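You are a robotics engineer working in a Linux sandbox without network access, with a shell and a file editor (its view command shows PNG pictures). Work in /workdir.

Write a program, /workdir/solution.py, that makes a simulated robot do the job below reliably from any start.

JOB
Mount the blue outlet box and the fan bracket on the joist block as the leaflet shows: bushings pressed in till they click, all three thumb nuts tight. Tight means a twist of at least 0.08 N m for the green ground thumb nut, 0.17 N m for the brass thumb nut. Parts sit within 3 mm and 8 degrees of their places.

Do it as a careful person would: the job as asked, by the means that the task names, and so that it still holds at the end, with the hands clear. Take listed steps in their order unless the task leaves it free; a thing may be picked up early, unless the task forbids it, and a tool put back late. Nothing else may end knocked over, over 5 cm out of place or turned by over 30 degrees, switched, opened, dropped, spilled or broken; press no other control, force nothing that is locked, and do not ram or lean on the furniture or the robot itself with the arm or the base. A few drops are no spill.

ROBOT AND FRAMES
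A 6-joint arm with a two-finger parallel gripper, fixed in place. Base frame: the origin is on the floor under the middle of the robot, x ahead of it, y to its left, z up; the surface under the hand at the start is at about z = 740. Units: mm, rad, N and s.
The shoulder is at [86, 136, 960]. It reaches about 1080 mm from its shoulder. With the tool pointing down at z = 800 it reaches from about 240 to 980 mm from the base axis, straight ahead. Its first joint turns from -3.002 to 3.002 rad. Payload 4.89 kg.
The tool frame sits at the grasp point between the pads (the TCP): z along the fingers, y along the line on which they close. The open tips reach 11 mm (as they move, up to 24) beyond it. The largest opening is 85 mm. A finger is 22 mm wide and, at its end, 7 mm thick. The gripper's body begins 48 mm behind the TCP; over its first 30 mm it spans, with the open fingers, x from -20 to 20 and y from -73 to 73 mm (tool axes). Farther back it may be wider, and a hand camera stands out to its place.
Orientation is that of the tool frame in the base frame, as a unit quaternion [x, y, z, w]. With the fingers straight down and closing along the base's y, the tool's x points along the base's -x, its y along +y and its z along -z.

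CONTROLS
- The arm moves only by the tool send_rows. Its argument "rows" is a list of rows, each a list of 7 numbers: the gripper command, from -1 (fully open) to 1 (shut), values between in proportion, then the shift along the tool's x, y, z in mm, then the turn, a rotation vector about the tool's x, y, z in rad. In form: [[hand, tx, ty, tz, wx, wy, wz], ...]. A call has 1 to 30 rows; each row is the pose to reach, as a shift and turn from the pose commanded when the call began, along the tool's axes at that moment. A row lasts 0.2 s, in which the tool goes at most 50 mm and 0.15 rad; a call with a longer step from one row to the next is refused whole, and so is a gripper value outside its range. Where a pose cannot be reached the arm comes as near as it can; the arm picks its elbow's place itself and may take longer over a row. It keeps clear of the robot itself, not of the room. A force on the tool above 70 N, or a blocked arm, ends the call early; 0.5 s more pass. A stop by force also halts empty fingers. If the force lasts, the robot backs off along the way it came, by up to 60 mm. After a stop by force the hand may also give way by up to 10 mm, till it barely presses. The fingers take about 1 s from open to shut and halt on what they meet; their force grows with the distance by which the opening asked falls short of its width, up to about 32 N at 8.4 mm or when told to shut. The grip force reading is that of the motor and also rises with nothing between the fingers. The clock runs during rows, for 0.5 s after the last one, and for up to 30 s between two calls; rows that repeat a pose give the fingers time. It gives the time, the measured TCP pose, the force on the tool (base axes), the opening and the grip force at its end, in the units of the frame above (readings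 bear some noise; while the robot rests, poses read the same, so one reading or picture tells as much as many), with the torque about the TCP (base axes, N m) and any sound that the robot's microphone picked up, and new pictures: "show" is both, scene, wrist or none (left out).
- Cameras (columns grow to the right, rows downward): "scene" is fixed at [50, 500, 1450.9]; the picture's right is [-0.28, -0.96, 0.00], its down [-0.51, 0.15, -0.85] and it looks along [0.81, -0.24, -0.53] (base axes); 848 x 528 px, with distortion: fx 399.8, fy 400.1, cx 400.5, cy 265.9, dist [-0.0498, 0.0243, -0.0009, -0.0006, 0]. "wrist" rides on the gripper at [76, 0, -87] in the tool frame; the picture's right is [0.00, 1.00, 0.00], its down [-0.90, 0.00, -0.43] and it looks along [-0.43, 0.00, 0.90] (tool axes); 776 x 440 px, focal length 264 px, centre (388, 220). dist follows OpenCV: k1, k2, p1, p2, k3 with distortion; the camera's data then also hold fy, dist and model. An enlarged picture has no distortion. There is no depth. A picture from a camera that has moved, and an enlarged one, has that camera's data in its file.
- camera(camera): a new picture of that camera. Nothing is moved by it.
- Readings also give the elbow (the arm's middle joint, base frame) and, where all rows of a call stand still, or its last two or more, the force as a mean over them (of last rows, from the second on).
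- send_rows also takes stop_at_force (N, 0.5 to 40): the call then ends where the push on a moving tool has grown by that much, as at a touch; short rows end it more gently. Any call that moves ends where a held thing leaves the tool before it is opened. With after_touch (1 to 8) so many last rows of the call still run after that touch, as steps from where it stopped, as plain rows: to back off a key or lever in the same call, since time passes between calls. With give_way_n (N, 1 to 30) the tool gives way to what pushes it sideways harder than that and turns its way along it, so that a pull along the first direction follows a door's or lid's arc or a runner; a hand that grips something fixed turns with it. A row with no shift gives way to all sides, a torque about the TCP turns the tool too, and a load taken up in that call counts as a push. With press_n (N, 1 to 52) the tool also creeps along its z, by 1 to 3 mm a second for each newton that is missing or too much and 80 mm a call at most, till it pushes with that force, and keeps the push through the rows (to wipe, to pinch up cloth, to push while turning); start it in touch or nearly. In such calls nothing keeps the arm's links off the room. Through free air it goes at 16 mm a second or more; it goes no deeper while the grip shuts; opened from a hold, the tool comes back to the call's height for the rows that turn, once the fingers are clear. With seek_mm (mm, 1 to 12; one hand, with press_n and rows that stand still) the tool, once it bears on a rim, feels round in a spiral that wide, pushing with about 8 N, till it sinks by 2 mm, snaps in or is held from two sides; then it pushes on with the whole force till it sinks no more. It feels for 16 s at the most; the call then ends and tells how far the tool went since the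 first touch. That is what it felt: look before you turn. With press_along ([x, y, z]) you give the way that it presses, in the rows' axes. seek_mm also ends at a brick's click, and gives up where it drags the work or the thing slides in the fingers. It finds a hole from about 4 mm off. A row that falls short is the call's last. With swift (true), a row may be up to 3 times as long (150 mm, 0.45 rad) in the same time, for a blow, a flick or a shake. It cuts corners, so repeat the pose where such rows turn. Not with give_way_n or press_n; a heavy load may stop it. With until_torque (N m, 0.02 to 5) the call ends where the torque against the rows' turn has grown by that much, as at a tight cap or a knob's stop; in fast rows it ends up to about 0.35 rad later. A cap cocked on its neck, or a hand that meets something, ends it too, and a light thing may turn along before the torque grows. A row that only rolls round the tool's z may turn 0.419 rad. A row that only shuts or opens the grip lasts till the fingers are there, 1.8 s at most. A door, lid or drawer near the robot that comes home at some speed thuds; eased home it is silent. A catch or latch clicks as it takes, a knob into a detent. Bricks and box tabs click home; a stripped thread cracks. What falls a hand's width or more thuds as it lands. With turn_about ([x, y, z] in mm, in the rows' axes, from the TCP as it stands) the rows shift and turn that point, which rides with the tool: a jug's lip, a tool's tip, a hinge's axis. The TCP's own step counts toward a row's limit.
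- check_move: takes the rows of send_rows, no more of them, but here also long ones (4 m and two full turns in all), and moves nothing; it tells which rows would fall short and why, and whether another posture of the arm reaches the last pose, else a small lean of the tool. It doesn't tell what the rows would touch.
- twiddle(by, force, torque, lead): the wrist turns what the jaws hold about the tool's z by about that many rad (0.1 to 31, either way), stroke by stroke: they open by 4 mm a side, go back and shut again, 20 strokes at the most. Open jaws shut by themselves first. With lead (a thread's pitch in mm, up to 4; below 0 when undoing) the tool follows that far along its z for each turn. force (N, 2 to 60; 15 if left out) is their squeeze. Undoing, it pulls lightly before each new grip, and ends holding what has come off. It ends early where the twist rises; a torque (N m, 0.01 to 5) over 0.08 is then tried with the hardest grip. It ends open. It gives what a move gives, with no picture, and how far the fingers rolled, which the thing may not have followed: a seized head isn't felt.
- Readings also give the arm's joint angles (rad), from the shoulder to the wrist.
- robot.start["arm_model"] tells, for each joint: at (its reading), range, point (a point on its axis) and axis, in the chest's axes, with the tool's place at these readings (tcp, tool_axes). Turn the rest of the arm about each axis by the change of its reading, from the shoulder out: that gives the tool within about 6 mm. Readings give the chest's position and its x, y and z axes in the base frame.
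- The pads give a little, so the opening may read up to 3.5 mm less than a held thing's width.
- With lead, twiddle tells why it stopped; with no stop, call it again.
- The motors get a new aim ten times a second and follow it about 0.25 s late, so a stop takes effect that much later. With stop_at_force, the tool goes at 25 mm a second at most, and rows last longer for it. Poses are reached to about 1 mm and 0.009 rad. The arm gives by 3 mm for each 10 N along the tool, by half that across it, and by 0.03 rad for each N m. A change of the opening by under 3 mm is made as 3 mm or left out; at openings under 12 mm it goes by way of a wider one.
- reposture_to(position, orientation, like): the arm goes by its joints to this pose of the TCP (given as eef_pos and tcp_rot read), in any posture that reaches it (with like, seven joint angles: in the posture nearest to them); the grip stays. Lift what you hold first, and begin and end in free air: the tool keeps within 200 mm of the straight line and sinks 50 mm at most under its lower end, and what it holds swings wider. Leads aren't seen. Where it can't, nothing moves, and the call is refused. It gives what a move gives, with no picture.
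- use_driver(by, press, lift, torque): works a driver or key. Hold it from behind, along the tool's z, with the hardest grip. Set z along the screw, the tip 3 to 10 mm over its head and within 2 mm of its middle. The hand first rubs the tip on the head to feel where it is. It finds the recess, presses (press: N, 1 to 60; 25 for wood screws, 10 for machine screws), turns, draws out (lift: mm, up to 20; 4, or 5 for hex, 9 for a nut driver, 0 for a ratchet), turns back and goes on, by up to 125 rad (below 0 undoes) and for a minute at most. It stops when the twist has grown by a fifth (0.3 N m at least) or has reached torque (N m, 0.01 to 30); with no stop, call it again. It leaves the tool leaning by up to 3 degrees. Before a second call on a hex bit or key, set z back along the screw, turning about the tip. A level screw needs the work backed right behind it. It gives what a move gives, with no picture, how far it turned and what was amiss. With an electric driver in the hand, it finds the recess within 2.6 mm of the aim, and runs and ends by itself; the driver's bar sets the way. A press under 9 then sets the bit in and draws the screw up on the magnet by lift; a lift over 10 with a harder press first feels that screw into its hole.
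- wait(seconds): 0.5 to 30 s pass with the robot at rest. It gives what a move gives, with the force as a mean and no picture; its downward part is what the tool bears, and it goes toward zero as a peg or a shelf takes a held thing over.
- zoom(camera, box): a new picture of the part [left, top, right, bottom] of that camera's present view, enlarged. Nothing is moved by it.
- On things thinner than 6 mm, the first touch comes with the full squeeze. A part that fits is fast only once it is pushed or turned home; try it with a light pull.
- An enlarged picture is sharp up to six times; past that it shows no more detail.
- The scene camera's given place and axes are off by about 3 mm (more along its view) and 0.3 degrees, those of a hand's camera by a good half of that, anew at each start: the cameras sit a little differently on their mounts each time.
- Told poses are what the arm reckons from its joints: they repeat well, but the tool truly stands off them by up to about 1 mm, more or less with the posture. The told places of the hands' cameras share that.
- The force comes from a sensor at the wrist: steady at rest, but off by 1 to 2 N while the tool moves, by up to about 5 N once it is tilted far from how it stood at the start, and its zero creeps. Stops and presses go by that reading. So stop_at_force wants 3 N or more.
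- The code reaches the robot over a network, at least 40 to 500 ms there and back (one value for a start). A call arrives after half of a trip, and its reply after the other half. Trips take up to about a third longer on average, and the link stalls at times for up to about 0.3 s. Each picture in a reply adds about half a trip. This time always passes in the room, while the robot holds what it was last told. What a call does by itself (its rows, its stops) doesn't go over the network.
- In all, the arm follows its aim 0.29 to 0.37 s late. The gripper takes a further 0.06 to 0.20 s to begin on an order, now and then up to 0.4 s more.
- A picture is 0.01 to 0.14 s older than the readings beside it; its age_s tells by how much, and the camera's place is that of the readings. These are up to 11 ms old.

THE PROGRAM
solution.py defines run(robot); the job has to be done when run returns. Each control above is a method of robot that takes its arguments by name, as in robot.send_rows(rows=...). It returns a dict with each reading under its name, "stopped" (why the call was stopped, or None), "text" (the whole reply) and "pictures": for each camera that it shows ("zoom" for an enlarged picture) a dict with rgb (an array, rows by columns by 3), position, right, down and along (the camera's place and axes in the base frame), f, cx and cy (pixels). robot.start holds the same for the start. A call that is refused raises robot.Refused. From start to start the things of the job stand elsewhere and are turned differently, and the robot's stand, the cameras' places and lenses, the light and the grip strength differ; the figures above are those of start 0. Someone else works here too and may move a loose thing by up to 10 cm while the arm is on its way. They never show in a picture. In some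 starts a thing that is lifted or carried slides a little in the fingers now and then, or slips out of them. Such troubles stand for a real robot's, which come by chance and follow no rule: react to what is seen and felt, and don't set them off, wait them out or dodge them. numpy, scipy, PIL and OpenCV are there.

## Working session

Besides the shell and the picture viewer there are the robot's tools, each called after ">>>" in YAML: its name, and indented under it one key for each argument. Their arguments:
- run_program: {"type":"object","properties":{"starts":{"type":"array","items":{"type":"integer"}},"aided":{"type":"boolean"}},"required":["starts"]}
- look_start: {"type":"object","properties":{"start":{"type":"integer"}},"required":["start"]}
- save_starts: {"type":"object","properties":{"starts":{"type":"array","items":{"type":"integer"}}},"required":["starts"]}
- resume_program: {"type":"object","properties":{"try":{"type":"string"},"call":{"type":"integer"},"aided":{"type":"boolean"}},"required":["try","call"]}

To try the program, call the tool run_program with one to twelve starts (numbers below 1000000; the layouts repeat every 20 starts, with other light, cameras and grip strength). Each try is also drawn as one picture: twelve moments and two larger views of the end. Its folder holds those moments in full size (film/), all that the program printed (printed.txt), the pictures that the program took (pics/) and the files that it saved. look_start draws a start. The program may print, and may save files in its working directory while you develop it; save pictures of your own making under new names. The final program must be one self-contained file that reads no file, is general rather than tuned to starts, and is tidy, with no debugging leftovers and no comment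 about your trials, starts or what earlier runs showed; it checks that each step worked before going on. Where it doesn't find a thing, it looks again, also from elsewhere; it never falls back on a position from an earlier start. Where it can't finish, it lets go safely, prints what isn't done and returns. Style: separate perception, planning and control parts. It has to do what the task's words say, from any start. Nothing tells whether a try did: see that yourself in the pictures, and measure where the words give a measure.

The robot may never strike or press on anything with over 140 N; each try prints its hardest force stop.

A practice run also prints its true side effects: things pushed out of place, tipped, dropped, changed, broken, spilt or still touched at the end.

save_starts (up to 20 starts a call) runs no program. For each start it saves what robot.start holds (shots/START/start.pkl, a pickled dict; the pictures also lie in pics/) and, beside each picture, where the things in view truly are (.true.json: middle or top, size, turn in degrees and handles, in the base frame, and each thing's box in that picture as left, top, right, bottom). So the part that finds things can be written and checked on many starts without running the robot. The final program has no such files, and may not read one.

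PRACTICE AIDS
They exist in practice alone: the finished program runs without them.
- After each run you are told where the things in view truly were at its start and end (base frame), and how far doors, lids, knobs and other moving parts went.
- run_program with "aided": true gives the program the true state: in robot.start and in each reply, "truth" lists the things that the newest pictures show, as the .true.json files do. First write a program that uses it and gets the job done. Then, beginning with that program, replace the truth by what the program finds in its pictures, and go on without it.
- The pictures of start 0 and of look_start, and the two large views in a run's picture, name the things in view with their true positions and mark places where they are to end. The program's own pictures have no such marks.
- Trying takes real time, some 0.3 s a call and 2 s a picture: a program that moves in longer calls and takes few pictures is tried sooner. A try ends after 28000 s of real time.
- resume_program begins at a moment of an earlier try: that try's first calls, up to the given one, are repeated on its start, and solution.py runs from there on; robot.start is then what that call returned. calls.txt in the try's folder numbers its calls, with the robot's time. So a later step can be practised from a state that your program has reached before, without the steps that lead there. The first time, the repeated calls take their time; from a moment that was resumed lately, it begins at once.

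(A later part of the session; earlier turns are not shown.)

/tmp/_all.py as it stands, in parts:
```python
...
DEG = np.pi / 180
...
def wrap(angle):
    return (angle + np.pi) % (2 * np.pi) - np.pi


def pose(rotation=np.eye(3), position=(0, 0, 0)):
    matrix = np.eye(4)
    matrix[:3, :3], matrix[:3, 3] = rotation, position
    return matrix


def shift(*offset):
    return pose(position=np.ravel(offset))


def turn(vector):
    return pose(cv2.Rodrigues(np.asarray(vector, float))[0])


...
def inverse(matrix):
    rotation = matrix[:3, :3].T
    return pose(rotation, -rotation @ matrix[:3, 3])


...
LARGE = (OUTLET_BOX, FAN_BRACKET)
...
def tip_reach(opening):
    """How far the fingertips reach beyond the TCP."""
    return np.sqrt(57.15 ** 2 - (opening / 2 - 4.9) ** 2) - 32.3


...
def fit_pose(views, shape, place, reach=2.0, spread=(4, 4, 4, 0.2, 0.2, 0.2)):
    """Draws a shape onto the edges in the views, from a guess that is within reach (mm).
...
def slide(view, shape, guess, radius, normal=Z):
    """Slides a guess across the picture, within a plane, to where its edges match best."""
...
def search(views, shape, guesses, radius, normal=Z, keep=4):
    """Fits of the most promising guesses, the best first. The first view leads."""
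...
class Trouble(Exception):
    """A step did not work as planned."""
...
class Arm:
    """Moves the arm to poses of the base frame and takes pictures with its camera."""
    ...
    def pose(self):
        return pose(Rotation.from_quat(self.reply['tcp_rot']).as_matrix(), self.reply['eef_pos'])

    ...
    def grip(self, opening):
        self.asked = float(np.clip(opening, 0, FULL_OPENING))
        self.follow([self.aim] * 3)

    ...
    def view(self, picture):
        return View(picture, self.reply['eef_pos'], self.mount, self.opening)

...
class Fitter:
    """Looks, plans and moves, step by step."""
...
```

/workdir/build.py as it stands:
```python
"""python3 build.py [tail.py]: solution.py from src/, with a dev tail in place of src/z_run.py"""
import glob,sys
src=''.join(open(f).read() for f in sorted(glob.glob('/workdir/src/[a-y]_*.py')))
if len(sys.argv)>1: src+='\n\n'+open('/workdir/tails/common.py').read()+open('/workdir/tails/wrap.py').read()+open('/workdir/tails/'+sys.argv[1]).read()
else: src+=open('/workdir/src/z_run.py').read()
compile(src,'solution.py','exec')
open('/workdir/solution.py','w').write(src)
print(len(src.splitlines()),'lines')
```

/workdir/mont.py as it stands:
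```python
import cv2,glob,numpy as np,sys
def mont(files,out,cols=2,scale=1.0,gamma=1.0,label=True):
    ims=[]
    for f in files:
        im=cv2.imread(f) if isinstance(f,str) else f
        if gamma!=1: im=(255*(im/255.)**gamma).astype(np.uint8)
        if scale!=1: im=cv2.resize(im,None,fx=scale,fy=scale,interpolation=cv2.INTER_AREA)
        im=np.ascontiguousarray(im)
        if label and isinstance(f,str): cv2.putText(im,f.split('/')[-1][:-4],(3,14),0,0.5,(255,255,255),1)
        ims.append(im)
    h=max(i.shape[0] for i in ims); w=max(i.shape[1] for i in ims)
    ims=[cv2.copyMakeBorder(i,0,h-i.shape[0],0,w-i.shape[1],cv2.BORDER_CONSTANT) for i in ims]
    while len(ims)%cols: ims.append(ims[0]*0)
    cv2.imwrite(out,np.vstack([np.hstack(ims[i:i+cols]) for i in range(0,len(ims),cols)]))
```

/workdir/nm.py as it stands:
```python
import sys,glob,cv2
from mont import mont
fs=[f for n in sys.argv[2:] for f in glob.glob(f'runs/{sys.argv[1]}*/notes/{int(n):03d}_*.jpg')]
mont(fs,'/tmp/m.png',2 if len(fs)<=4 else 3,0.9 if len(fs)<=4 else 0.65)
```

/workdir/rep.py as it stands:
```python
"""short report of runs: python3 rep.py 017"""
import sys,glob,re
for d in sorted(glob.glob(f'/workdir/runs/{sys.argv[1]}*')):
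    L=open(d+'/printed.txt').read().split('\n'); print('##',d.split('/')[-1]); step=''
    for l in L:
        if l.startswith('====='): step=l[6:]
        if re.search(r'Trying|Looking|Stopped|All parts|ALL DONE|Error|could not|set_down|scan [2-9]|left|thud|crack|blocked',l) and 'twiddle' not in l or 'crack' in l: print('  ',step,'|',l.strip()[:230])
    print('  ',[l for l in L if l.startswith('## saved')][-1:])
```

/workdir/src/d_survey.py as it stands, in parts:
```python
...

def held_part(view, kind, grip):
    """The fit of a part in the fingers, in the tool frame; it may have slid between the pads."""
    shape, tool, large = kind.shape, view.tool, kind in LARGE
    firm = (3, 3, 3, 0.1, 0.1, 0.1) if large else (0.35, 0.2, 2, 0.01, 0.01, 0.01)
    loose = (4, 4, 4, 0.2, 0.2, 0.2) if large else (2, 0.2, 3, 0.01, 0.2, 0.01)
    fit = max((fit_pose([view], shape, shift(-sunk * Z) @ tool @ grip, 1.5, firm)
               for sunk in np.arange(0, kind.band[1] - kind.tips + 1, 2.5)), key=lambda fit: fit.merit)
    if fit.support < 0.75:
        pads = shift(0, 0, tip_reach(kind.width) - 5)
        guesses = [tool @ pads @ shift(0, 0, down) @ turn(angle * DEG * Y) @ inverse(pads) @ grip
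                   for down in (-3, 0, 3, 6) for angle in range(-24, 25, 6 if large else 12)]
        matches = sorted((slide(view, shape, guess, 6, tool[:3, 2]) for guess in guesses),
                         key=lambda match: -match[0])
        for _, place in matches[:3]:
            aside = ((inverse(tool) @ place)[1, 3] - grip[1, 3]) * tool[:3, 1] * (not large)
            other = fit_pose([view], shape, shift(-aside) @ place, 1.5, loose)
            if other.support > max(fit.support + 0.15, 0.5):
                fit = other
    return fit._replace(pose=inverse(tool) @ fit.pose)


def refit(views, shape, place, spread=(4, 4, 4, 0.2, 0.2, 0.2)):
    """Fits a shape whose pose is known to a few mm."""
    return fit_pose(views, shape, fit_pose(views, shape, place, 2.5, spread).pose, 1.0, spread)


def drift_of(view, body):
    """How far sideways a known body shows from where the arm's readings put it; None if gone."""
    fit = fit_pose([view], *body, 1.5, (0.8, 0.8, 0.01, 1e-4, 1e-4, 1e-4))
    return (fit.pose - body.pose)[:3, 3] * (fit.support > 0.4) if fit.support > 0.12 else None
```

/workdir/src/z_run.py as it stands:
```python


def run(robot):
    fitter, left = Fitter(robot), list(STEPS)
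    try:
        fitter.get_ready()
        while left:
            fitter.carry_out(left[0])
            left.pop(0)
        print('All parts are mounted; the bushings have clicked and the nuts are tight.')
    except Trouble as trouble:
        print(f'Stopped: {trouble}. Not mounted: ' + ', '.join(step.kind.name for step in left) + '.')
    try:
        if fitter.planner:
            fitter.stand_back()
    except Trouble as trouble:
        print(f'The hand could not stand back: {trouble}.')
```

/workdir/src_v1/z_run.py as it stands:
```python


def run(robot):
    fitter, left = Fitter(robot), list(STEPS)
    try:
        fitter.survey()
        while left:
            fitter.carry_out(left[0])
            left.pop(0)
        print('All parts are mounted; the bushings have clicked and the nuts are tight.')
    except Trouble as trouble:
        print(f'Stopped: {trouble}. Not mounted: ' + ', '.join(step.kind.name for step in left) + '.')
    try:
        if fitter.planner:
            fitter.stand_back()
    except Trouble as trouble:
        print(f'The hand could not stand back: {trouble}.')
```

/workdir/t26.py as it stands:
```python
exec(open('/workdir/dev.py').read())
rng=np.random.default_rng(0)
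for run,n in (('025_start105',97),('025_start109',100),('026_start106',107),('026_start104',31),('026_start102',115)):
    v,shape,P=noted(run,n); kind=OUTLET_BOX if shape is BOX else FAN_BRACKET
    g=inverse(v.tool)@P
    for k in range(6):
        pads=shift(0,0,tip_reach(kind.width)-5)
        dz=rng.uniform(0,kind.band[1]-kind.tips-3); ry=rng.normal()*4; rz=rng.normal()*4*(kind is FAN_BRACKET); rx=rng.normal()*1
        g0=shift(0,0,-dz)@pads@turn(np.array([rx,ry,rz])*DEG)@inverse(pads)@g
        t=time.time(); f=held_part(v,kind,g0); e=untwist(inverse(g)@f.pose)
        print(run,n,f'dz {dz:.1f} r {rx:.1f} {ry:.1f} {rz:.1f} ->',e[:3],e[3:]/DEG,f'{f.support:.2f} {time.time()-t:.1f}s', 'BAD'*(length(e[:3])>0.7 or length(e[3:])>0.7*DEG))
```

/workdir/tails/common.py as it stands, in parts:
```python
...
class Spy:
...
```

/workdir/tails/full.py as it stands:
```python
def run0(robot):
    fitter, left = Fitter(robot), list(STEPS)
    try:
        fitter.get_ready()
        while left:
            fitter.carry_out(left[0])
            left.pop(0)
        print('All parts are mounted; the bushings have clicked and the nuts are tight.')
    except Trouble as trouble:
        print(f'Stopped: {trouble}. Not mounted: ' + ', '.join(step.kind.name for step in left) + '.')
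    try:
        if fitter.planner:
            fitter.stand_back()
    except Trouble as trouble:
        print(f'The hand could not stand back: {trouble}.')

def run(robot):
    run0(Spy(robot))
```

```bash
cd /workdir && python3 - <<'EOF'
p='src/d_survey.py'; s=open(p).read()
a=s.index('def held_part('); b=s.index('def refit(')
new='''def held_part(view, kind, grip):
    """The fit of a part in the fingers, in the tool frame; it may have slid between the pads."""
    depths = np.arange(0, kind.band[1] - kind.tips + 1, 2.5)
    guesses = [shift(-depth * Z) @ view.tool @ grip for depth in depths]
    if kind in LARGE:
        fit = held_large_part(view, kind.shape, guesses)
    else:
        fit = held_small_part(view, kind, guesses, grip)
    return fit._replace(pose=inverse(view.tool) @ fit.pose)


def held_large_part(view, shape, guesses):
    """A large part shows well enough to be fitted freely."""
    fits = [fit_pose([view], shape, guess, 1.5) for guess in guesses]
    if max(fit.support for fit in fits) < 0.75:
        fits += search([view], shape, guesses, 6, view.tool[:3, 2])
    for _ in range(2):
        fits.append(refit([view], shape, max(fits, key=lambda fit: fit.merit).pose))
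    return max(fits, key=lambda fit: fit.merit)


def held_small_part(view, kind, guesses, grip):
    """A small part stays midway between the pads, and seldom turns about the line between them."""
    shape, tool = kind.shape, view.tool
    fit = max((fit_pose([view], shape, guess, 1.5, (0.35, 0.2, 2, 0.01, 0.01, 0.01))
               for guess in guesses), key=lambda fit: fit.merit)
    if fit.support < 0.75:
        pads = shift(0, 0, tip_reach(kind.width) - 5)
        turned = [tool @ pads @ shift(0, 0, down) @ turn(angle * DEG * Y) @ inverse(pads) @ grip
                  for down in (-3, 0, 3, 6) for angle in range(-24, 25, 12)]
        matches = sorted((slide(view, shape, guess, 6, tool[:3, 2]) for guess in turned),
                         key=lambda match: -match[0])
        for _, place in matches[:3]:
            aside = ((inverse(tool) @ place)[1, 3] - grip[1, 3]) * tool[:3, 1]
            other = fit_pose([view], shape, shift(-aside) @ place, 1.5, (2, 0.2, 3, 0.01, 0.2, 0.01))
            if other.support > max(fit.support + 0.15, 0.5):
                fit = other
    return fit


'''
s=s[:a]+new+s[b:]
open(p,'w').write(s)
EOF
python3 t26.py
```

```text
025_start105 97 dz 4.8 r 0.1 -0.5 2.6 -> [-0.01 -0.03  0.02] [-0.04 -0.   -0.03] 0.75 6.0s 
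025_start105 97 dz 6.1 r 0.9 1.4 5.2 -> [-0.06 -0.03  0.09] [-0.03  0.02 -0.07] 0.75 1.9s 
025_start105 97 dz 4.1 r 0.0 -5.1 -2.5 -> [-0.01 -0.03  0.03] [-0.03 -0.   -0.03] 0.75 5.9s 
025_start105 97 dz 6.4 r -0.7 -0.9 -5.0 -> [-0.01 -0.03  0.03] [-0.03 -0.   -0.03] 0.75 6.0s 
025_start105 97 dz 6.5 r 1.0 -1.3 1.6 -> [-0.01 -0.03  0.03] [-0.03 -0.   -0.03] 0.75 6.0s 
025_start105 97 dz 0.2 r 0.4 5.5 -2.7 -> [-0.01 -0.03  0.03] [-0.03 -0.   -0.03] 0.75 5.9s 
025_start109 100 dz 4.6 r -0.9 0.4 -3.0 -> [-0. -0.  0.] [-0.  0.  0.] 0.71 5.9s 
025_start109 100 dz 5.1 r -0.2 0.9 -4.0 -> [-0. -0.  0.] [-0.  0. -0.] 0.71 5.8s 
025_start109 100 dz 1.0 r 0.4 2.2 0.9 -> [-0. -0.  0.] [-0.  0. -0.] 0.72 5.7s 
025_start109 100 dz 3.6 r 1.5 -0.5 3.1 -> [ 0.01 -0.   -0.02] [-0.   -0.   -0.01] 0.72 5.7s 
025_start109 100 dz 4.3 r 0.8 6.1 5.4 -> [-0. -0.  0.] [-0.  0.  0.] 0.71 5.7s 
025_start109 100 dz 2.9 r 2.0 -1.3 5.8 -> [-0.01 -0.02  0.01] [-0.02  0.   -0.09] 0.72 5.7s 
026_start106 107 dz 0.6 r -1.2 5.3 1.4 -> [ 0. -0. -0.] [-0. -0. -0.] 0.79 5.8s 
026_start106 107 dz 6.6 r 0.4 2.6 -5.2 -> [ 0. -0. -0.] [-0. -0. -0.] 0.79 5.7s 
026_start106 107 dz 3.4 r -0.7 2.8 -4.7 -> [ 0. -0. -0.] [-0. -0. -0.] 0.79 5.8s 
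026_start106 107 dz 3.0 r -0.5 -4.7 7.0 -> [ 0. -0. -0.] [-0. -0. -0.] 0.79 5.8s 
026_start106 107 dz 2.2 r 1.3 -1.0 6.3 -> [ 0. -0. -0.] [-0. -0. -0.] 0.79 5.8s 
026_start106 107 dz 2.7 r 0.7 -8.8 0.2 -> [ 0. -0. -0.] [-0. -0. -0.] 0.79 5.8s 
026_start104 31 dz 8.6 r -1.3 -2.5 0.0 -> [-0.04  0.21  0.32] [ 0.26 -0.03  0.05] 0.86 2.2s 
026_start104 31 dz 18.5 r 2.0 3.7 0.0 -> [-0.    0.01  0.02] [ 0.02 -0.    0.  ] 0.87 5.1s 
026_start104 31 dz 10.3 r -1.1 -2.5 -0.0 -> [-0.02  0.1   0.15] [ 0.12 -0.01  0.02] 0.86 2.2s 
026_start104 31 dz 13.9 r 1.3 2.5 0.0 -> [-0.    0.01  0.02] [ 0.02 -0.    0.  ] 0.87 2.1s 
026_start104 31 dz 18.1 r 1.6 6.8 -0.0 -> [-0.    0.01  0.02] [ 0.02 -0.    0.  ] 0.87 5.1s 
026_start104 31 dz 19.1 r 1.0 -2.9 0.0 -> [-0.    0.01  0.02] [ 0.02 -0.    0.  ] 0.87 5.1s 
026_start102 115 dz 6.7 r -1.4 -2.3 -5.4 -> [ 0. -0. -0.] [-0. -0. -0.] 0.76 5.8s 
026_start102 115 dz 6.0 r -1.1 4.0 -0.7 -> [ 0. -0. -0.] [-0. -0. -0.] 0.76 1.8s 
026_start102 115 dz 3.3 r 0.6 -5.1 -2.9 -> [ 0. -0. -0.] [-0.  0. -0.] 0.76 5.7s 
026_start102 115 dz 4.6 r 0.1 1.5 -2.3 -> [-0.06  0.01 -0.04] [0.02 0.08 0.02] 0.77 1.8s 
026_start102 115 dz 5.7 r -0.8 0.8 2.8 -> [ 0. -0. -0.] [-0.  0. -0.] 0.76 1.8s 
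026_start102 115 dz 6.3 r 1.2 2.9 3.4 -> [-0.04 -0.   -0.05] [ 0.    0.06 -0.  ] 0.76 1.8s 
```

```bash
cd /workdir && cat > tails/drops.py <<'EOF'
DROP={'share':None,'done':set()}
_ra=Arm.run_along
def _run_along(A,way,pace=40):
    share=DROP['share']
    if share is None: return _ra(A,way,pace)
    DROP['share']=None
    way=list(way); _ra(A,way[:max(1,int(round(share*len(way))))],pace)
    asked=A.asked; print(f'  DROP at share {share:.2f}',A.pose[:3,3],'call',A.robot.n)
    A.grip(min(85,A.opening+14)); A.grip(asked)
    raise Trouble('the move was cut short: (test drop)')
Arm.run_along=_run_along
_offer=Fitter.offer
def _offer2(F,step):
    k=len(F.bench.mounted)
    if k not in DROP['done']:
        DROP['done'].add(k)
        if RNG.random()<(0.25 if step.kind in LARGE else 0.5): DROP['share']=RNG.uniform(0.05,1.0)
    return _offer(F,step)
Fitter.offer=_offer2
def run(robot):
    global RNG
    RNG=np.random.default_rng(int(abs(np.asarray(robot.start['pictures']['wrist']['rgb'],float).sum())))
    run0(Spy(robot))
EOF
python3 - <<'EOF'
s=open('/workdir/tails/full.py').read()
a=s.index('def run(robot):')
open('/workdir/tails/wrap.py','a').write(s[:a])
open('/workdir/tails/full.py','w').write(s[a:])
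EOF
python3 build.py drops.py
```

```text
2268 lines
```

>>> run_program:
  starts: [120,121,123,127]

```text
start 120: the program ran to its end; ended at 2209 s after 702 calls; force stops 0; side effects: none; picture: runs/027_start120/film.png
truly, at the start (base frame, mm): blue outlet box middle [507.0, 129.0, 767.0], turned 61.0 degrees; steel spacer middle [789.0, 45.0, 758.0], turned 123.0 degrees; rubber isolator middle [667.0, -656.0, 744.0], turned -35.0 degrees; wide washer middle [628.0, -470.0, 759.0], turned -90.0 degrees; steel spacer middle [522.0, -51.0, 767.0], turned -66.0 degrees; rubber isolator middle [411.0, -477.0, 744.0], turned 60.0 degrees; wide washer middle [568.0, -470.0, 759.0], turned -90.0 degrees; ball seat bracket middle [760.0, -517.0, 772.0], turned 15.0 degrees; green ground thumb nut middle [640.0, 178.0, 748.0], turned 108.0 degrees; cable bushing middle [723.0, -190.0, 758.0], turned 106.0 degrees; brass thumb nut middle [628.0, -535.0, 756.0], turned 90.0 degrees; cable bushing middle [776.0, 118.0, 749.0], turned 58.0 degrees; brass thumb nut middle [568.0, -535.0, 756.0], turned 90.0 degrees
truly, at the end (base frame, mm): blue outlet box middle [598.0, -239.0, 814.0], turned -90.0 degrees; steel spacer middle [640.0, -281.0, 816.0], turned 79.0 degrees; rubber isolator middle [639.0, -281.0, 838.0], turned -3.0 degrees; steel spacer middle [556.0, -197.0, 816.0], turned -134.0 degrees; rubber isolator middle [555.0, -196.0, 838.0], turned 78.0 degrees; ball seat bracket middle [786.0, -589.0, 770.0], turned 28.0 degrees; green ground thumb nut middle [598.0, -239.0, 810.0], turned 68.0 degrees; cable bushing middle [570.0, -267.0, 801.0], turned 164.0 degrees; brass thumb nut middle [628.0, -535.0, 756.0],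 turned 90.0 degrees; cable bushing middle [625.0, -210.0, 801.0], turned 89.0 degrees; brass thumb nut middle [568.0, -535.0, 756.0], turned 90.0 degrees
 guesses [17, 3]
  cand fan bracket [ 827. -185.  774.] T9 0.30
  inspect [157, 158] fan bracket [ 839.8 -200.9  770. ] [ 834.64 -203.77  745.73] T13.7 Y114.5 sure 0.09 hover -2.1 guesses [14, 18]
  cand fan bracket [ 960. -308.  764.] T0 0.29
  inspect [159, 160] fan bracket [ 934.6 -311.5  765.1] [ 934.14 -311.09  740.11] T1.5 Y71.8 sure 0.14 hover -0.2 guesses [0, 0]
  cand fan bracket [ 853. -306.  764.] T0 0.28
  inspect [161, 162] fan bracket [ 850.8 -308.6  768.8] [ 850.36 -307.14  743.81] T3.4 Y-60.4 sure 0.13 hover 0.1 guesses [0, 0]
  cand fan bracket [ 582. -681.  778.] T11 0.25
  inspect [163, 164] fan bracket [ 565.3 -683.8  763.7] [ 565.56 -684.59  738.68] T1.8 Y118.9 sure 0.09 hover -3.0 guesses [11, 1]
  scan 5 ([np.float64(147.8826843941397)], [np.float64(-267.25509661974354)], np.float64(-0.8726646259971648)) {}
  cand fan bracket [ 921. -106.  764.] T0 0.33
  inspect [165, 166] fan bracket [912.6 -90.2 764.4] [912.04 -89.54 739.44] T2.0 Y70.1 sure 0.08 hover -1.5 guesses [0, 0]
  cand fan bracket [ 835. -184.  764.] T0 0.31
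  inspect [167, 168] fan bracket [ 853.4 -201.9  767.7] [ 852.67 -201.65  742.7 ] T1.8 Y-54.8 sure 0.09 hover 1.4 guesses [0, 0]
  cand fan bracket [ 926. -230.  764.] T0 0.29
  inspect [169, 170] fan bracket [ 942.3 -205.4  763.1] [ 942.26 -205.36  738.06] T0.0 Y69.8 sure 0.10 hover -1.3 guesses [0, 0]
  cand fan bracket [ 845. -328.  764.] T0 0.27
  inspect [171, 172] fan bracket [ 847.7 -314.3  765.6] [ 846.64 -314.52  740.58] T2.6 Y-68.8 sure 0.14 hover -0.4 guesses [0, 0]
  cand fan bracket [ 929. -357.  764.] T0 0.25
  inspect [173, 174] fan bracket [ 923.9 -358.7  765.5] [ 924.85 -358.89  740.49] T2.2 Y108.8 sure 0.02 hover -0.6 guesses [0, 0]
  scan 6 () {'rows': (-220, -60, 120), 'columns': (-450, -150, 150, 450), 'aside': -0.8726646259971648}
  cand fan bracket [ 566. -665.  779.] T12 0.26
  inspect [175, 176] fan bracket [ 557.5 -684.5  782. ] [ 552.47 -688.69  757.84] T15.1 Y70.7 sure 0.07 hover 0.8 guesses [6, 15]
  scan 7 () {'rows': (-220, -60, 120), 'columns': (-450, -150, 150, 450), 'aside': 0.8726646259971648}
  cand fan bracket [ 201. -201.  764.] T0 0.26
  inspect [177, 178] fan bracket [ 221.1 -191.   765.6] [ 221.11 -190.97  740.61] T0.0 Y77.7 sure 0.03 hover 1.3 guesses [0, 0]
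  scan 8 () {'rows': (-220, -60, 120), 'columns': (-450, -150, 150, 450), 'aside': 0.0}
Stopped: the fan bracket is nowhere to be seen. Not mounted: fan bracket, wide washer, wide washer, brass thumb nut, brass thumb nut.

start 121: the program ran to its end; ended at 1321 s after 432 calls; force stops 0; side effects: none; picture: runs/027_start121/film.png
truly, at the start (base frame, mm): blue outlet box middle [618.0, -28.0, 768.0], turned -90.0 degrees; steel spacer middle [379.0, -321.0, 758.0], turned 108.0 degrees; rubber isolator middle [682.0, -324.0, 753.0], turned 90.0 degrees; wide washer middle [578.0, -470.0, 759.0], turned -90.0 degrees; steel spacer middle [745.0, 32.0, 758.0], turned 130.0 degrees; rubber isolator middle [646.0, -155.0, 753.0], turned 170.0 degrees; wide washer middle [518.0, -470.0, 759.0], turned -90.0 degrees; ball seat bracket middle [721.0, -540.0, 771.0], turned 154.0 degrees; green ground thumb nut middle [481.0, -22.0, 756.0], turned 121.0 degrees; cable bushing middle [455.0, 171.0, 749.0], turned 130.0 degrees; brass thumb nut middle [578.0, -535.0, 756.0], turned 90.0 degrees; cable bushing middle [551.0, 85.0, 758.0], turned -162.0 degrees; brass thumb nut middle [518.0, -535.0, 756.0], turned 90.0 degrees; joist block middle [548.0, -240.0, 803.0], turned -90.0 degrees; grey kit board middle [573.0, -240.0, 751.0], turned -90.0 degrees; outlet box leaflet middle [820.0, -241.0, 873.0], turned -92.0 degrees
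truly, at the end (base frame, mm): blue outlet box middle [549.0, -238.0, 814.0], turned -89.0 degrees; steel spacer middle [517.0, -216.0, 805.0], turned 91.0 degrees; rubber isolator middle [682.0, -324.0, 753.0], turned 90.0 degrees; wide washer middle [578.0, -470.0, 759.0], turned -90.0 degrees; steel spacer middle [591.0, -281.0, 816.0], turned 83.0 degrees; rubber isolator middle [646.0, -155.0, 753.0], turned 170.0 degrees; wide washer middle [518.0, -470.0, 759.0], turned -90.0 degrees; ball seat bracket middle [722.0, -540.0, 771.0], turned 154.0 degrees; green ground thumb nut middle [549.0, -238.0, 810.0], turned 115.0 degrees; cable bushing middle [576.0, -210.0, 801.0], turned 167.0 degrees; brass thumb nut middle [578.0, -535.0, 756.0], turned 90.0 degrees; cable bushing middle [521.0, -267.0, 801.0], turned -128.0 degrees; brass thumb nut middle [518.0, -535.0, 756.0], turned 90.0 degrees; joist block middle [549.0, -239.0, 803.0], turned -90.0 degrees; grey kit board middle [573.0, -240.0, 751.0], turned -90.0 degrees; outlet box leaflet middle [820.0, -241.0, 873.0], turned -92.0 degrees
04.8] [ 499.5  -216.01  804.54] T89.3 Y30.5 sure 0.86 hover -0.2 guesses [90, 90]
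  block [97, 98] [-0.04  0.11 -0.  ] T0.0 Y-0.0 sup 0.82 box [-0.19  0.31  0.13] T0.3 Y1.2
  inspect [99, 100] steel spacer [ 517.3 -215.8  805. ] [ 499.29 -216.08  805.02] T89.9 Y54.3 sure 0.63 hover 0.2 guesses [90, 90]
Trying again: the hand cannot get at the steel spacer.
  block [101, 102] [-0.04 -0.02  0.  ] T0.0 Y-0.0 sup 0.82 box [-0.23  0.35  0.33] T0.3 Y1.2
  inspect [103, 104] steel spacer [ 517.5 -215.9  804.7] [ 499.55 -216.23  804.5 ] T89.3 Y6.3 sure 0.58 hover -0.5 guesses [90, 90]
Trying again: the hand cannot get at the steel spacer.
  block [105, 106] [-0.06  0.02 -0.  ] T0.0 Y0.0 sup 0.82 box [-0.18  0.31  0.08] T0.3 Y1.2
  inspect [107, 108] steel spacer [ 517.  -215.6  805.4] [ 535.04 -215.3   805.35] T89.9 Y-110.5 sure 0.63 hover 0.7 guesses [90, 90]
Trying again: the hand cannot get at the steel spacer.
  block [109, 110] [ 0.19 -0.01  0.  ] T0.0 Y-0.0 sup 0.82 box [-0.2   0.35  0.27] T0.4 Y1.2
  inspect [111, 112] steel spacer [ 517.4 -215.8  804.9] [ 499.4  -216.13  804.78] T89.4 Y0.4 sure 0.62 hover -0.2 guesses [90, 90]
Trying again: the hand cannot get at the steel spacer.
  block [113, 114] [-0.13  0.08 -0.  ] T0.0 Y0.0 sup 0.82 box [-0.11  0.27 -0.04] T0.2 Y1.2
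  inspect [115, 116] steel spacer [ 517.5 -215.8  804.9] [ 499.54 -216.08  804.76] T89.6 Y78.1 sure 0.61 hover 0.3 guesses [90, 90]
Trying again: the hand cannot get at the steel spacer.
  block [117, 118] [ 0.04 -0.07 -0.  ] T0.0 Y0.0 sup 0.81 box [-0.14  0.29  0.08] T0.2 Y1.2
  inspect [119, 120] steel spacer [ 517.7 -215.8  804.3] [ 499.68 -216.13  804.09] T89.1 Y68.7 sure 0.61 hover -0.6 guesses [90, 90]
Trying again: the hand cannot get at the steel spacer.
  block [121, 122] [-0.05  0.08  0.  ] T0.0 Y0.0 sup 0.82 box [-0.22  0.35  0.35] T0.3 Y1.2
  inspect [123, 124] steel spacer [ 517.4 -215.8  804.9] [ 499.38 -216.08  804.78] T89.5 Y5.2 sure 0.59 hover -0.3 guesses [90, 90]
Trying again: the hand cannot get at the steel spacer.
  block [125, 126] [ 0.05 -0.06  0.  ] T0.0 Y0.0 sup 0.83 box [-0.28  0.37  0.47] T0.4 Y1.2
  inspect [127, 128] steel spacer [ 517.5 -216.   804.3] [ 499.55 -216.27  804.08] T89.4 Y32.6 sure 0.59 hover -1.1 guesses [90, 90]
Trying again: the hand cannot get at the steel spacer.
Stopped: the steel spacer could not be mounted. Not mounted: steel spacer, rubber isolator, rubber isolator, fan bracket, wide washer, wide washer, brass thumb nut, brass thumb nut.

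start 123: the program ran to its end; ended at 2310 s after 725 calls; force stops 0; side effects: none; picture: runs/027_start123/film.png
truly, at the start (base frame, mm): blue outlet box middle [618.0, 22.0, 768.0], turned -90.0 degrees; steel spacer middle [464.0, -51.0, 767.0], turned 177.0 degrees; rubber isolator middle [534.0, -375.0, 753.0], turned -43.0 degrees; wide washer middle [578.0, -420.0, 759.0], turned -90.0 degrees; steel spacer middle [544.0, 221.0, 758.0], turned -51.0 degrees; rubber isolator middle [391.0, -362.0, 744.0], turned -149.0 degrees; wide washer middle [518.0, -420.0, 759.0], turned -90.0 degrees; ball seat bracket middle [681.0, -503.0, 774.0], turned -60.0 degrees; green ground thumb nut middle [528.0, 11.0, 756.0], turned -79.0 degrees; cable bushing middle [494.0, 199.0, 749.0], turned -100.0 degrees; brass thumb nut middle [578.0, -485.0, 756.0], turned 90.0 degrees; cable bushing middle [755.0, 228.0, 749.0], turned -64.0 degrees; brass thumb nut middle [518.0, -485.0, 756.0], turned 90.0 degrees; teal t-shirt middle [430.0, 480.0, 762.0], its own corners (two of the hem, then the upper outer ends) [[379.0, 457.0, 743.0], [434.0, 486.0, 742.0], [462.0, 418.0, 741.0], [386.0, 595.0, 741.0]], the middle of its top edge [475.0, 515.0, 742.0], 22% lying open
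truly, at the end (base frame, mm): blue outlet box middle [548.0, -190.0, 814.0], turned -89.0 degrees; steel spacer middle [591.0, -233.0, 816.0], turned 110.0 degrees; wide washer middle [590.0, -232.0, 847.0], turned -80.0 degrees; steel spacer middle [506.0, -149.0, 816.0], turned -104.0 degrees; wide washer middle [505.0, -149.0, 847.0], turned -105.0 degrees; ball seat bracket middle [548.0, -191.0, 868.0], turned -45.0 degrees; green ground thumb nut middle [548.0, -190.0, 810.0], turned -122.0 degrees; cable bushing middle [575.0, -162.0, 801.0], turned 126.0 degrees; brass thumb nut middle [590.0, -232.0, 855.0], turned 89.0 degrees; cable bushing middle [521.0, -219.0, 801.0], turned -27.0 degrees; brass thumb nut middle [506.0, -148.0, 855.0], turned 148.0 degrees; joist block middle [548.0, -190.0, 803.0], turned -90.0 degrees; grey kit board middle [573.0, -190.0, 751.0], turned -90.0 degrees; outlet box leaflet middle [865.0, -219.0, 873.0], turned -90.0 degrees
44 open 35.8 at [ 518.12 -484.97  778.04]
  held 185 [ 0.28  0.19 29.18] was [ 0.05  0.   29.68] rot [-0.15 -0.32 -0.  ] sup 0.54 free [ 0.63  0.37 28.68] [ 0.51 -0.42  3.2 ] open 23.7
  DROP at share 0.45 [ 536.9 -383.3  958.7] call 670
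   [671] send_rows {} 3 p [536.9, -383.4, 958.7] F [-0.1, -0.1, 0.0] T [0.01, -0.02, -0.01] o 37.6 0.0 mean force: [-0.03, -0.08, 0.07] | heard: thud
Trying again: the move was cut short: (test drop).
  check [186, 187] NONE sup 0.07 in block [-42.  42.  53.]
  inspect [188, 189] brass thumb nut [ 536.6 -383.   756.4] [ 536.62 -383.02  748.89] T0.0 Y-0.1 sure 0.69 hover 0.1 guesses [0, 0]
  block [190, 191] [0.12 0.04 0.  ] T0.0 Y0.0 sup 0.87 box [-0.11  0.23  0.24] T0.2 Y-178.5
  inspect [192, 193] brass thumb nut [ 536.5 -383.1  756.6] [ 536.49 -383.14  749.1 ] T0.0 Y0.1 sure 0.71 hover 0.3 guesses [0, 0]
  grasp lean 0 tilt 0 facing -65 open 35.8 at [ 536.49 -383.14  778.52]
  held 194 [ 0.71  0.15 29.94] was [ 0.57 -0.   29.69] rot [-0.19 -0.09 -0.  ] sup 0.58 free [ 0.81  0.36 29.81] [ 0.54 -0.04  0.13] open 22.8
  held 195 [ 0.91  0.18 29.46] was [ 0.71  0.15 29.94] rot [-0.07 -0.22  0.  ] sup 0.50 free [ 1.37  0.14 28.84] [-0.21 -0.12 -0.  ] open 22.8
  drift 196 [-0.16  0.05 -0.  ] sup 0.77
  height 14.30 lateral [ 0.06 -0.1 ]
   [704] send_rows {'stop_at_force': 6} 11 p [506.6, -148.7, 883.7] F [-0.2, 0.0, 0.1] T [0.05, 0.0, 0.01] o 22.8 38.3 stopped in row 7: the force on the tool changed by as much as was asked; the commanded pose now lies on the ro
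  height 6.50 lateral [-0.14  0.2 ]
   [705] twiddle {'by': 12, 'force': 15, 'torque': 0.23, 'lead': 1.0} 0 p [505.7, -148.4, 881.8] F [-0.5, 0.5, -0.1] T [-0.07, -0.07, -0.01] o 34.8 0.1 mean force: [-0.41, 0.48, -0.09] | fingers rolled: 12.008 | strokes: 5
   [713] twiddle {'by': 15, 'force': 15, 'torque': 0.23, 'lead': 0.25} 0 p [505.7, -148.3, 877.7] F [-0.4, -0.1, -0.1] T [0.02, -0.05, -0.01] o 34.8 0.2 mean force: [-0.4, 0.01, -0.17] | fingers rolled: 14.992 | strokes: 6
   [717] twiddle {'by': 15, 'force': 15, 'torque': 0.23, 'lead': 0.25} 0 p [505.9, -148.5, 878.5] F [-0.6, -0.1, -0.1] T [0.02, -0.08, -0.02] o 34.8 0.0 mean force: [-0.26, -0.21, -0.16] | fingers rolled: 10.769 | strokes: 6 | stopped: the twist at the wrist rose to the torque asked for
  check [197, 198] [ 0.4  -0.02  0.12] T1.5 Y0.4 sup 0.58 in block [-41.78  41.92  53.12]
## saved step12 at call 723, pics 234, t=2304.6
All parts are mounted; the bushings have clicked and the nuts are tight.

start 127: the program ran to its end; ended at 2033 s after 637 calls; force stops 0; side effects: none; picture: runs/027_start127/film.png
truly, at the start (base frame, mm): blue outlet box middle [585.0, 181.0, 764.0], turned -29.0 degrees; steel spacer middle [721.0, 125.0, 758.0], turned -158.0 degrees; rubber isolator middle [486.0, -429.0, 753.0], turned -111.0 degrees; wide washer middle [578.0, -470.0, 759.0], turned -90.0 degrees; steel spacer middle [454.0, -214.0, 767.0], turned 24.0 degrees; rubber isolator middle [401.0, -358.0, 744.0], turned -28.0 degrees; wide washer middle [518.0, -470.0, 759.0], turned -90.0 degrees; ball seat bracket middle [701.0, -537.0, 773.0], turned 39.0 degrees; green ground thumb nut middle [341.0, -33.0, 748.0], turned -38.0 degrees; cable bushing middle [485.0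, -99.0, 758.0], turned 74.0 degrees; brass thumb nut middle [578.0, -535.0, 756.0], turned 90.0 degrees; cable bushing middle [632.0, 64.0, 758.0], turned 168.0 degrees; brass thumb nut middle [518.0, -535.0, 756.0], turned 90.0 degrees; joist block middle [548.0, -240.0, 803.0], turned -90.0 degrees; grey kit board middle [573.0, -240.0, 751.0], turned -90.0 degrees; outlet box leaflet middle [833.0, -207.0, 873.0], turned -96.0 degrees
truly, at the end (base frame, mm): blue outlet box middle [549.0, -239.0, 814.0], turned -90.0 degrees; steel spacer middle [505.0, -198.0, 816.0], turned 134.0 degrees; wide washer middle [590.0, -282.0, 847.0], turned -81.0 degrees; steel spacer middle [590.0, -282.0, 816.0], turned 9.0 degrees; wide washer middle [506.0, -198.0, 847.0], turned -63.0 degrees; ball seat bracket middle [548.0, -240.0, 868.0], turned -45.0 degrees; green ground thumb nut middle [549.0, -239.0, 810.0], turned -66.0 degrees; cable bushing middle [521.0, -267.0, 801.0], turned -171.0 degrees; brass thumb nut middle [590.0, -281.0, 855.0], turned 172.0 degrees; cable bushing middle [577.0, -211.0, 801.0], turned 29.0 degrees; brass thumb nut middle [506.0, -198.0, 855.0], turned 96.0 degrees; joist block middle [548.0, -240.0, 803.0], turned -90.0 degrees; grey kit board middle [573.0, -240.0, 751.0], turned -90.0 degrees; outlet box leaflet middle [833.0, -207.0, 873.0], turned -96.0 degrees
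tilt 0 facing -52 open 35.8 at [ 517.78 -535.22  778.83]
  held 161 [ 0.11 -0.03 29.01] was [ 0.1   0.   29.39] rot [ 0.06 -0.1   0.  ] sup 0.62 free [-0.   -0.08 29.07] [-0.12 -0.44 -0.  ] open 22.8
  DROP at share 0.23 [ 521.1 -523.6  952.1] call 579
   [580] send_rows {} 3 p [521.1, -523.7, 952.1] F [-0.8, -0.5, 0.2] T [0.07, -0.13, -0.01] o 36.9 0.1 mean force: [-0.76, -0.44, 0.23] | heard: thud
Trying again: the move was cut short: (test drop).
  check [162, 163] NONE sup 0.10 in block [-42.  42.  53.]
  inspect [164, 165] brass thumb nut [ 520.9 -523.7  757. ] [ 520.92 -523.71  749.53] T0.0 Y0.5 sure 0.77 hover 0.1 guesses [0, 0]
  block [166, 167] [0.05 0.1  0.  ] T0.0 Y0.0 sup 0.84 box [0.5  0.4  0.19] T0.4 Y-0.5
  inspect [168, 169] brass thumb nut [ 520.9 -523.6  757.3] [ 520.88 -523.62  749.84] T0.0 Y0.9 sure 0.77 hover 0.5 guesses [0, 0]
  grasp lean 0 tilt 0 facing -41 open 35.8 at [ 520.88 -523.62  779.26]
  held 170 [-0.18 -0.01 29.48] was [-0.17  0.   29.76] rot [ 0.01 -0.07  0.  ] sup 0.58 free [-0.2  -0.05 29.47] [-0.13 -0.2   3.52] open 23.9
  held 171 [-0.02 -0.04 29.16] was [-0.18 -0.01 29.48] rot [-0.04 -0.13  0.  ] sup 0.58 free [ 0.43 -0.09 28.6 ] [-0.36 -0.09 -2.31] open 23.9
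  drift 172 [-0.27 -0.13 -0.  ] sup 0.89
  height 14.87 lateral [0.08 0.  ]
   [615] send_rows {'stop_at_force': 6} 12 p [505.5, -198.1, 884.1] F [-1.8, -0.1, 0.8] T [0.1, -0.22, 0.01] o 23.9 41.6 stopped in row 8: the force on the tool changed by as much as was asked; the commanded pose now lies on the ro
  height 6.67 lateral [-0.32  0.1 ]
   [616] twiddle {'by': 12, 'force': 15, 'torque': 0.23, 'lead': 1.0} 0 p [505.7, -198.8, 882.5] F [-0.5, -0.6, 0.4] T [0.09, -0.07, -0.01] o 35.5 0.1 mean force: [-0.58, -0.64, 0.49] | fingers rolled: 12.008 | strokes: 5
   [624] twiddle {'by': 15, 'force': 15, 'torque': 0.23, 'lead': 0.25} 0 p [506.0, -197.2, 878.1] F [-0.5, -0.5, 0.2] T [0.06, -0.07, -0.01] o 35.5 0.0 mean force: [-0.56, -0.48, 0.34] | fingers rolled: 14.992 | strokes: 6
   [628] twiddle {'by': 15, 'force': 15, 'torque': 0.23, 'lead': 0.25} 0 p [506.2, -198.3, 878.5] F [-1.0, 0.7, 0.7] T [-0.11, -0.15, 0.02] o 36.5 0.0 mean force: [-1.16, 0.6, 0.7] | fingers rolled: 11.013 | strokes: 6 | stopped: the twist at the wrist rose to the torque asked for
  check [173, 174] [0.1  0.21 0.2 ] T0.7 Y-0.4 sup 0.59 in block [-42.12  42.05  53.2 ]
## saved step12 at call 635, pics 206, t=2027.9
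All parts are mounted; the bushings have clicked and the nuts are tight.
```

```bash
cd /workdir && sed -i 's/Trying|Looking/DROP|Trying|Looking/' rep.py && python3 rep.py 027 | cut -c1-150 | grep -v "send_rows" | uniq
```

```text
## 027_start120
   0 blue outlet box real 439s | Trying again: the blue outlet box has moved.
   0 blue outlet box real 439s | scan 2 ([np.float64(-90.29759485594604)], [np.float64(368.6637782007007)], np.float64(0.0)) {}
   0 blue outlet box real 439s | DROP at share 0.89 [ 559.6 -193.   924.9] call 145
   0 blue outlet box real 439s | Trying again: the move was cut short: (test drop).
   5 steel spacer real 1287s | DROP at share 0.42 [528.6 -72.  935. ] call 350
   5 steel spacer real 1287s | Trying again: the move was cut short: (test drop).
   7 rubber isolator real 1501s | DROP at share 0.87 [ 540.  -247.6  919.2] call 435
   7 rubber isolator real 1501s | Trying again: the move was cut short: (test drop).
   8 fan bracket real 1642s | Trying again: the move was cut short: stopped in row 6: the held thing left the tool; the commanded pose is now the meas
   8 fan bracket real 1642s | scan 3 ([np.float64(147.8826843941397)], [np.float64(-267.25509661974354)], np.float64(0.0)) {}
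   8 fan bracket real 1642s | scan 4 ([np.float64(147.8826843941397)], [np.float64(-267.25509661974354)], np.float64(1.3962634015954636)) {}
   8 fan bracket real 1642s | scan 5 ([np.float64(147.8826843941397)], [np.float64(-267.25509661974354)], np.float64(-0.8726646259971648)) {}
   8 fan bracket real 1642s | scan 6 () {'rows': (-220, -60, 120), 'columns': (-450, -150, 150, 450), 'aside': -0.8726646259971648}
   8 fan bracket real 1642s | scan 7 () {'rows': (-220, -60, 120), 'columns': (-450, -150, 150, 450), 'aside': 0.8726646259971648}
   8 fan bracket real 1642s | scan 8 () {'rows': (-220, -60, 120), 'columns': (-450, -150, 150, 450), 'aside': 0.0}
   8 fan bracket real 1642s | Stopped: the fan bracket is nowhere to be seen. Not mounted: fan bracket, wide washer, wide washer, brass thumb nut, bra
   ['## saved step7 at call 479, pics 171, t=1541.9']
## 027_start121
   0 blue outlet box real 407s | scan 2 ([np.float64(70.00249765262106)], [np.float64(212.03186765048127)], np.float64(0.0)) {}
   1 green ground thumb nut real 533s | DROP at share 0.21 [481.1 -21.7 902.8] call 156
   1 green ground thumb nut real 533s | Trying again: the move was cut short: (test drop).
   2 cable bushing real 983s | set_down 227
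   5 steel spacer real 1275s | DROP at share 0.91 [ 491.1 -218.   935.3] call 347
   5 steel spacer real 1275s | Trying again: the move was cut short: (test drop).
   5 steel spacer real 1275s | Trying again: the hand cannot get at the steel spacer.
   5 steel spacer real 1275s | Stopped: the steel spacer could not be mounted. Not mounted: steel spacer, rubber isolator, rubber isolator, fan bracke
   ['## saved step4 at call 330, pics 118, t=1015.0']
## 027_start123
   1 green ground thumb nut real 479s | DROP at share 0.54 [547.9 -87.3 901.9] call 147
   1 green ground thumb nut real 479s | Trying again: the move was cut short: (test drop).
   1 green ground thumb nut real 479s | scan 2 ([np.float64(0.2692922034998446)], [np.float64(103.31330142027498)], np.float64(0.0)) {}
   1 green ground thumb nut real 479s | set_down 187
   1 green ground thumb nut real 479s | set_down 204
   3 cable bushing real 1147s | DROP at share 0.58 [571.9  10.9 895.4] call 304
   3 cable bushing real 1147s | Trying again: the move was cut short: (test drop).
   4 steel spacer real 1313s | DROP at share 0.19 [463.6 -51.1 922.7] call 371
   4 steel spacer real 1313s | Trying again: the move was cut short: (test drop).
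   7 rubber isolator real 1591s | DROP at share 0.24 [ 533.6 -375.2  900.4] call 487
   7 rubber isolator real 1591s | Trying again: the move was cut short: (test drop).
   12 brass thumb nut real 2474s | DROP at share 0.45 [ 536.9 -383.3  958.7] call 670
   12 brass thumb nut real 2474s | Trying again: the move was cut short: (test drop).
   12 brass thumb nut real 2474s | All parts are mounted; the bushings have clicked and the nuts are tight.
   ['## saved step12 at call 723, pics 234, t=2304.6']
## 027_start127
   6 rubber isolator real 1230s | DROP at share 0.66 [ 505.9 -328.4  917.1] call 323
   6 rubber isolator real 1230s | Trying again: the move was cut short: (test drop).
   11 brass thumb nut real 1671s | DROP at share 0.35 [ 588.2 -489.8  919.8] call 495
   11 brass thumb nut real 1671s | Trying again: the move was cut short: (test drop).
   11 brass thumb nut real 1671s | scan 2 ([np.float64(39.95121963915983)], [np.float64(-249.09391455195376)], np.float64(0.0)) {}
   12 brass thumb nut real 2299s | DROP at share 0.23 [ 521.1 -523.6  952.1] call 579
   12 brass thumb nut real 2299s | Trying again: the move was cut short: (test drop).
   12 brass thumb nut real 2299s | All parts are mounted; the bushings have clicked and the nuts are tight.
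   ['## saved step12 at call 635, pics 206, t=2027.9']
```

```bash
cd /workdir && grep -A22 "===== 8" runs/027_start120/printed.txt | cut -c1-200
```

```text
===== 8 fan bracket real 1642s
  block [136, 137] [-0.05  0.14  0.  ] T0.0 Y0.0 sup 0.88 box [-0.22  0.89  0.31] T0.3 Y0.5
  inspect [138, 139] fan bracket [ 759.  -516.9  771.8] [ 756.44 -516.83  746.9 ] T5.9 Y15.1 sure 0.59 hover 0.0 guesses [6, 6]
  grasp lean 0 tilt 6 facing 15 open 64 at [ 762.66 -517.08  806.89]
  held 140 [ 0.85 -0.19 60.5 ] was [ 0.94  0.   60.98] rot [-0.18  0.1  -0.28] sup 0.79 free [ 0.86 -0.19 60.48] [-0.18  0.1  -0.28] open 52.0
   [497] send_rows {} 21 p [749.6, -506.4, 946.0] F [-0.6, 0.7, 0.7] T [-0.1, -0.12, -0.07] o 43.5 0.1 stopped in row 6: the held thing left the tool; the commanded pose is now the measured one
Trying again: the move was cut short: stopped in row 6: the held thing left the tool; the commanded pose is now the measured one.
  check [141, 142] NONE sup 0.11 in block [ 0. -0. 48.]
  inspect [143, 144] fan bracket [ 744.3 -522.5  779.3] [ 745.22 -520.65  754.35] T4.7 Y-116.1 sure 0.04 hover 0.1 guesses [3, 4]
  block [145, 146] [-0.02  0.15  0.  ] T0.0 Y-0.0 sup 0.85 box [-0.47  0.95  0.69] T0.5 Y0.5
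  inspect [147, 148] fan bracket [ 750.2 -521.9  773.6] [ 749.48 -521.19  748.65] T2.3 Y-121.3 sure 0.05 hover -0.9 guesses [3, 1]
  scan 3 ([np.float64(147.8826843941397)], [np.float64(-267.25509661974354)], np.float64(0.0)) {}
  cand fan bracket [ 779. -587.  787.] T12 0.29
  inspect [149, 150] fan bracket [ 786.  -587.5  771. ] [ 780.4  -582.61  747.11] T17.3 Y23.5 sure 0.00 hover -5.0 guesses [17, 15]
  cand fan bracket [ 568. -938.  764.] T0 0.26
  inspect [151, 152] fan bracket [ 599.8 -944.5  764. ] [ 599.76 -944.49  739.04] T0.0 Y-114.7 sure 0.04 hover -0.3 guesses [0, 0]
  scan 4 ([np.float64(147.8826843941397)], [np.float64(-267.25509661974354)], np.float64(1.3962634015954636)) {}
  cand fan bracket [841. -26. 782.] T15 0.33
  inspect [153, 154] fan bracket [850.1 -42.6 764.5] [850.19 -43.9  739.49] T3.1 Y-18.4 sure 0.08 hover -1.9 guesses [0, 0]
  cand fan bracket [ 777. -591.  785.] T10 0.31
  inspect [155, 156] fan bracket [ 785.6 -587.9  771.5] [ 782.79 -581.05  747.65] T17.2 Y31.5 sure 0.08 hover -2.5 guesses [17, 3]
  cand fan bracket [ 827. -185.  774.] T9 0.30
  inspect [157, 158] fan bracket [ 839.8 -200.9  770. ] [ 834.64 -203.77  745.73] T13.7 Y114.5 sure 0.09 hover -2.1 guesses [14, 18]
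```

```bash
cd /workdir && python3 nm.py 027_start120 149 150 155 156
```

```text
(no output)
```

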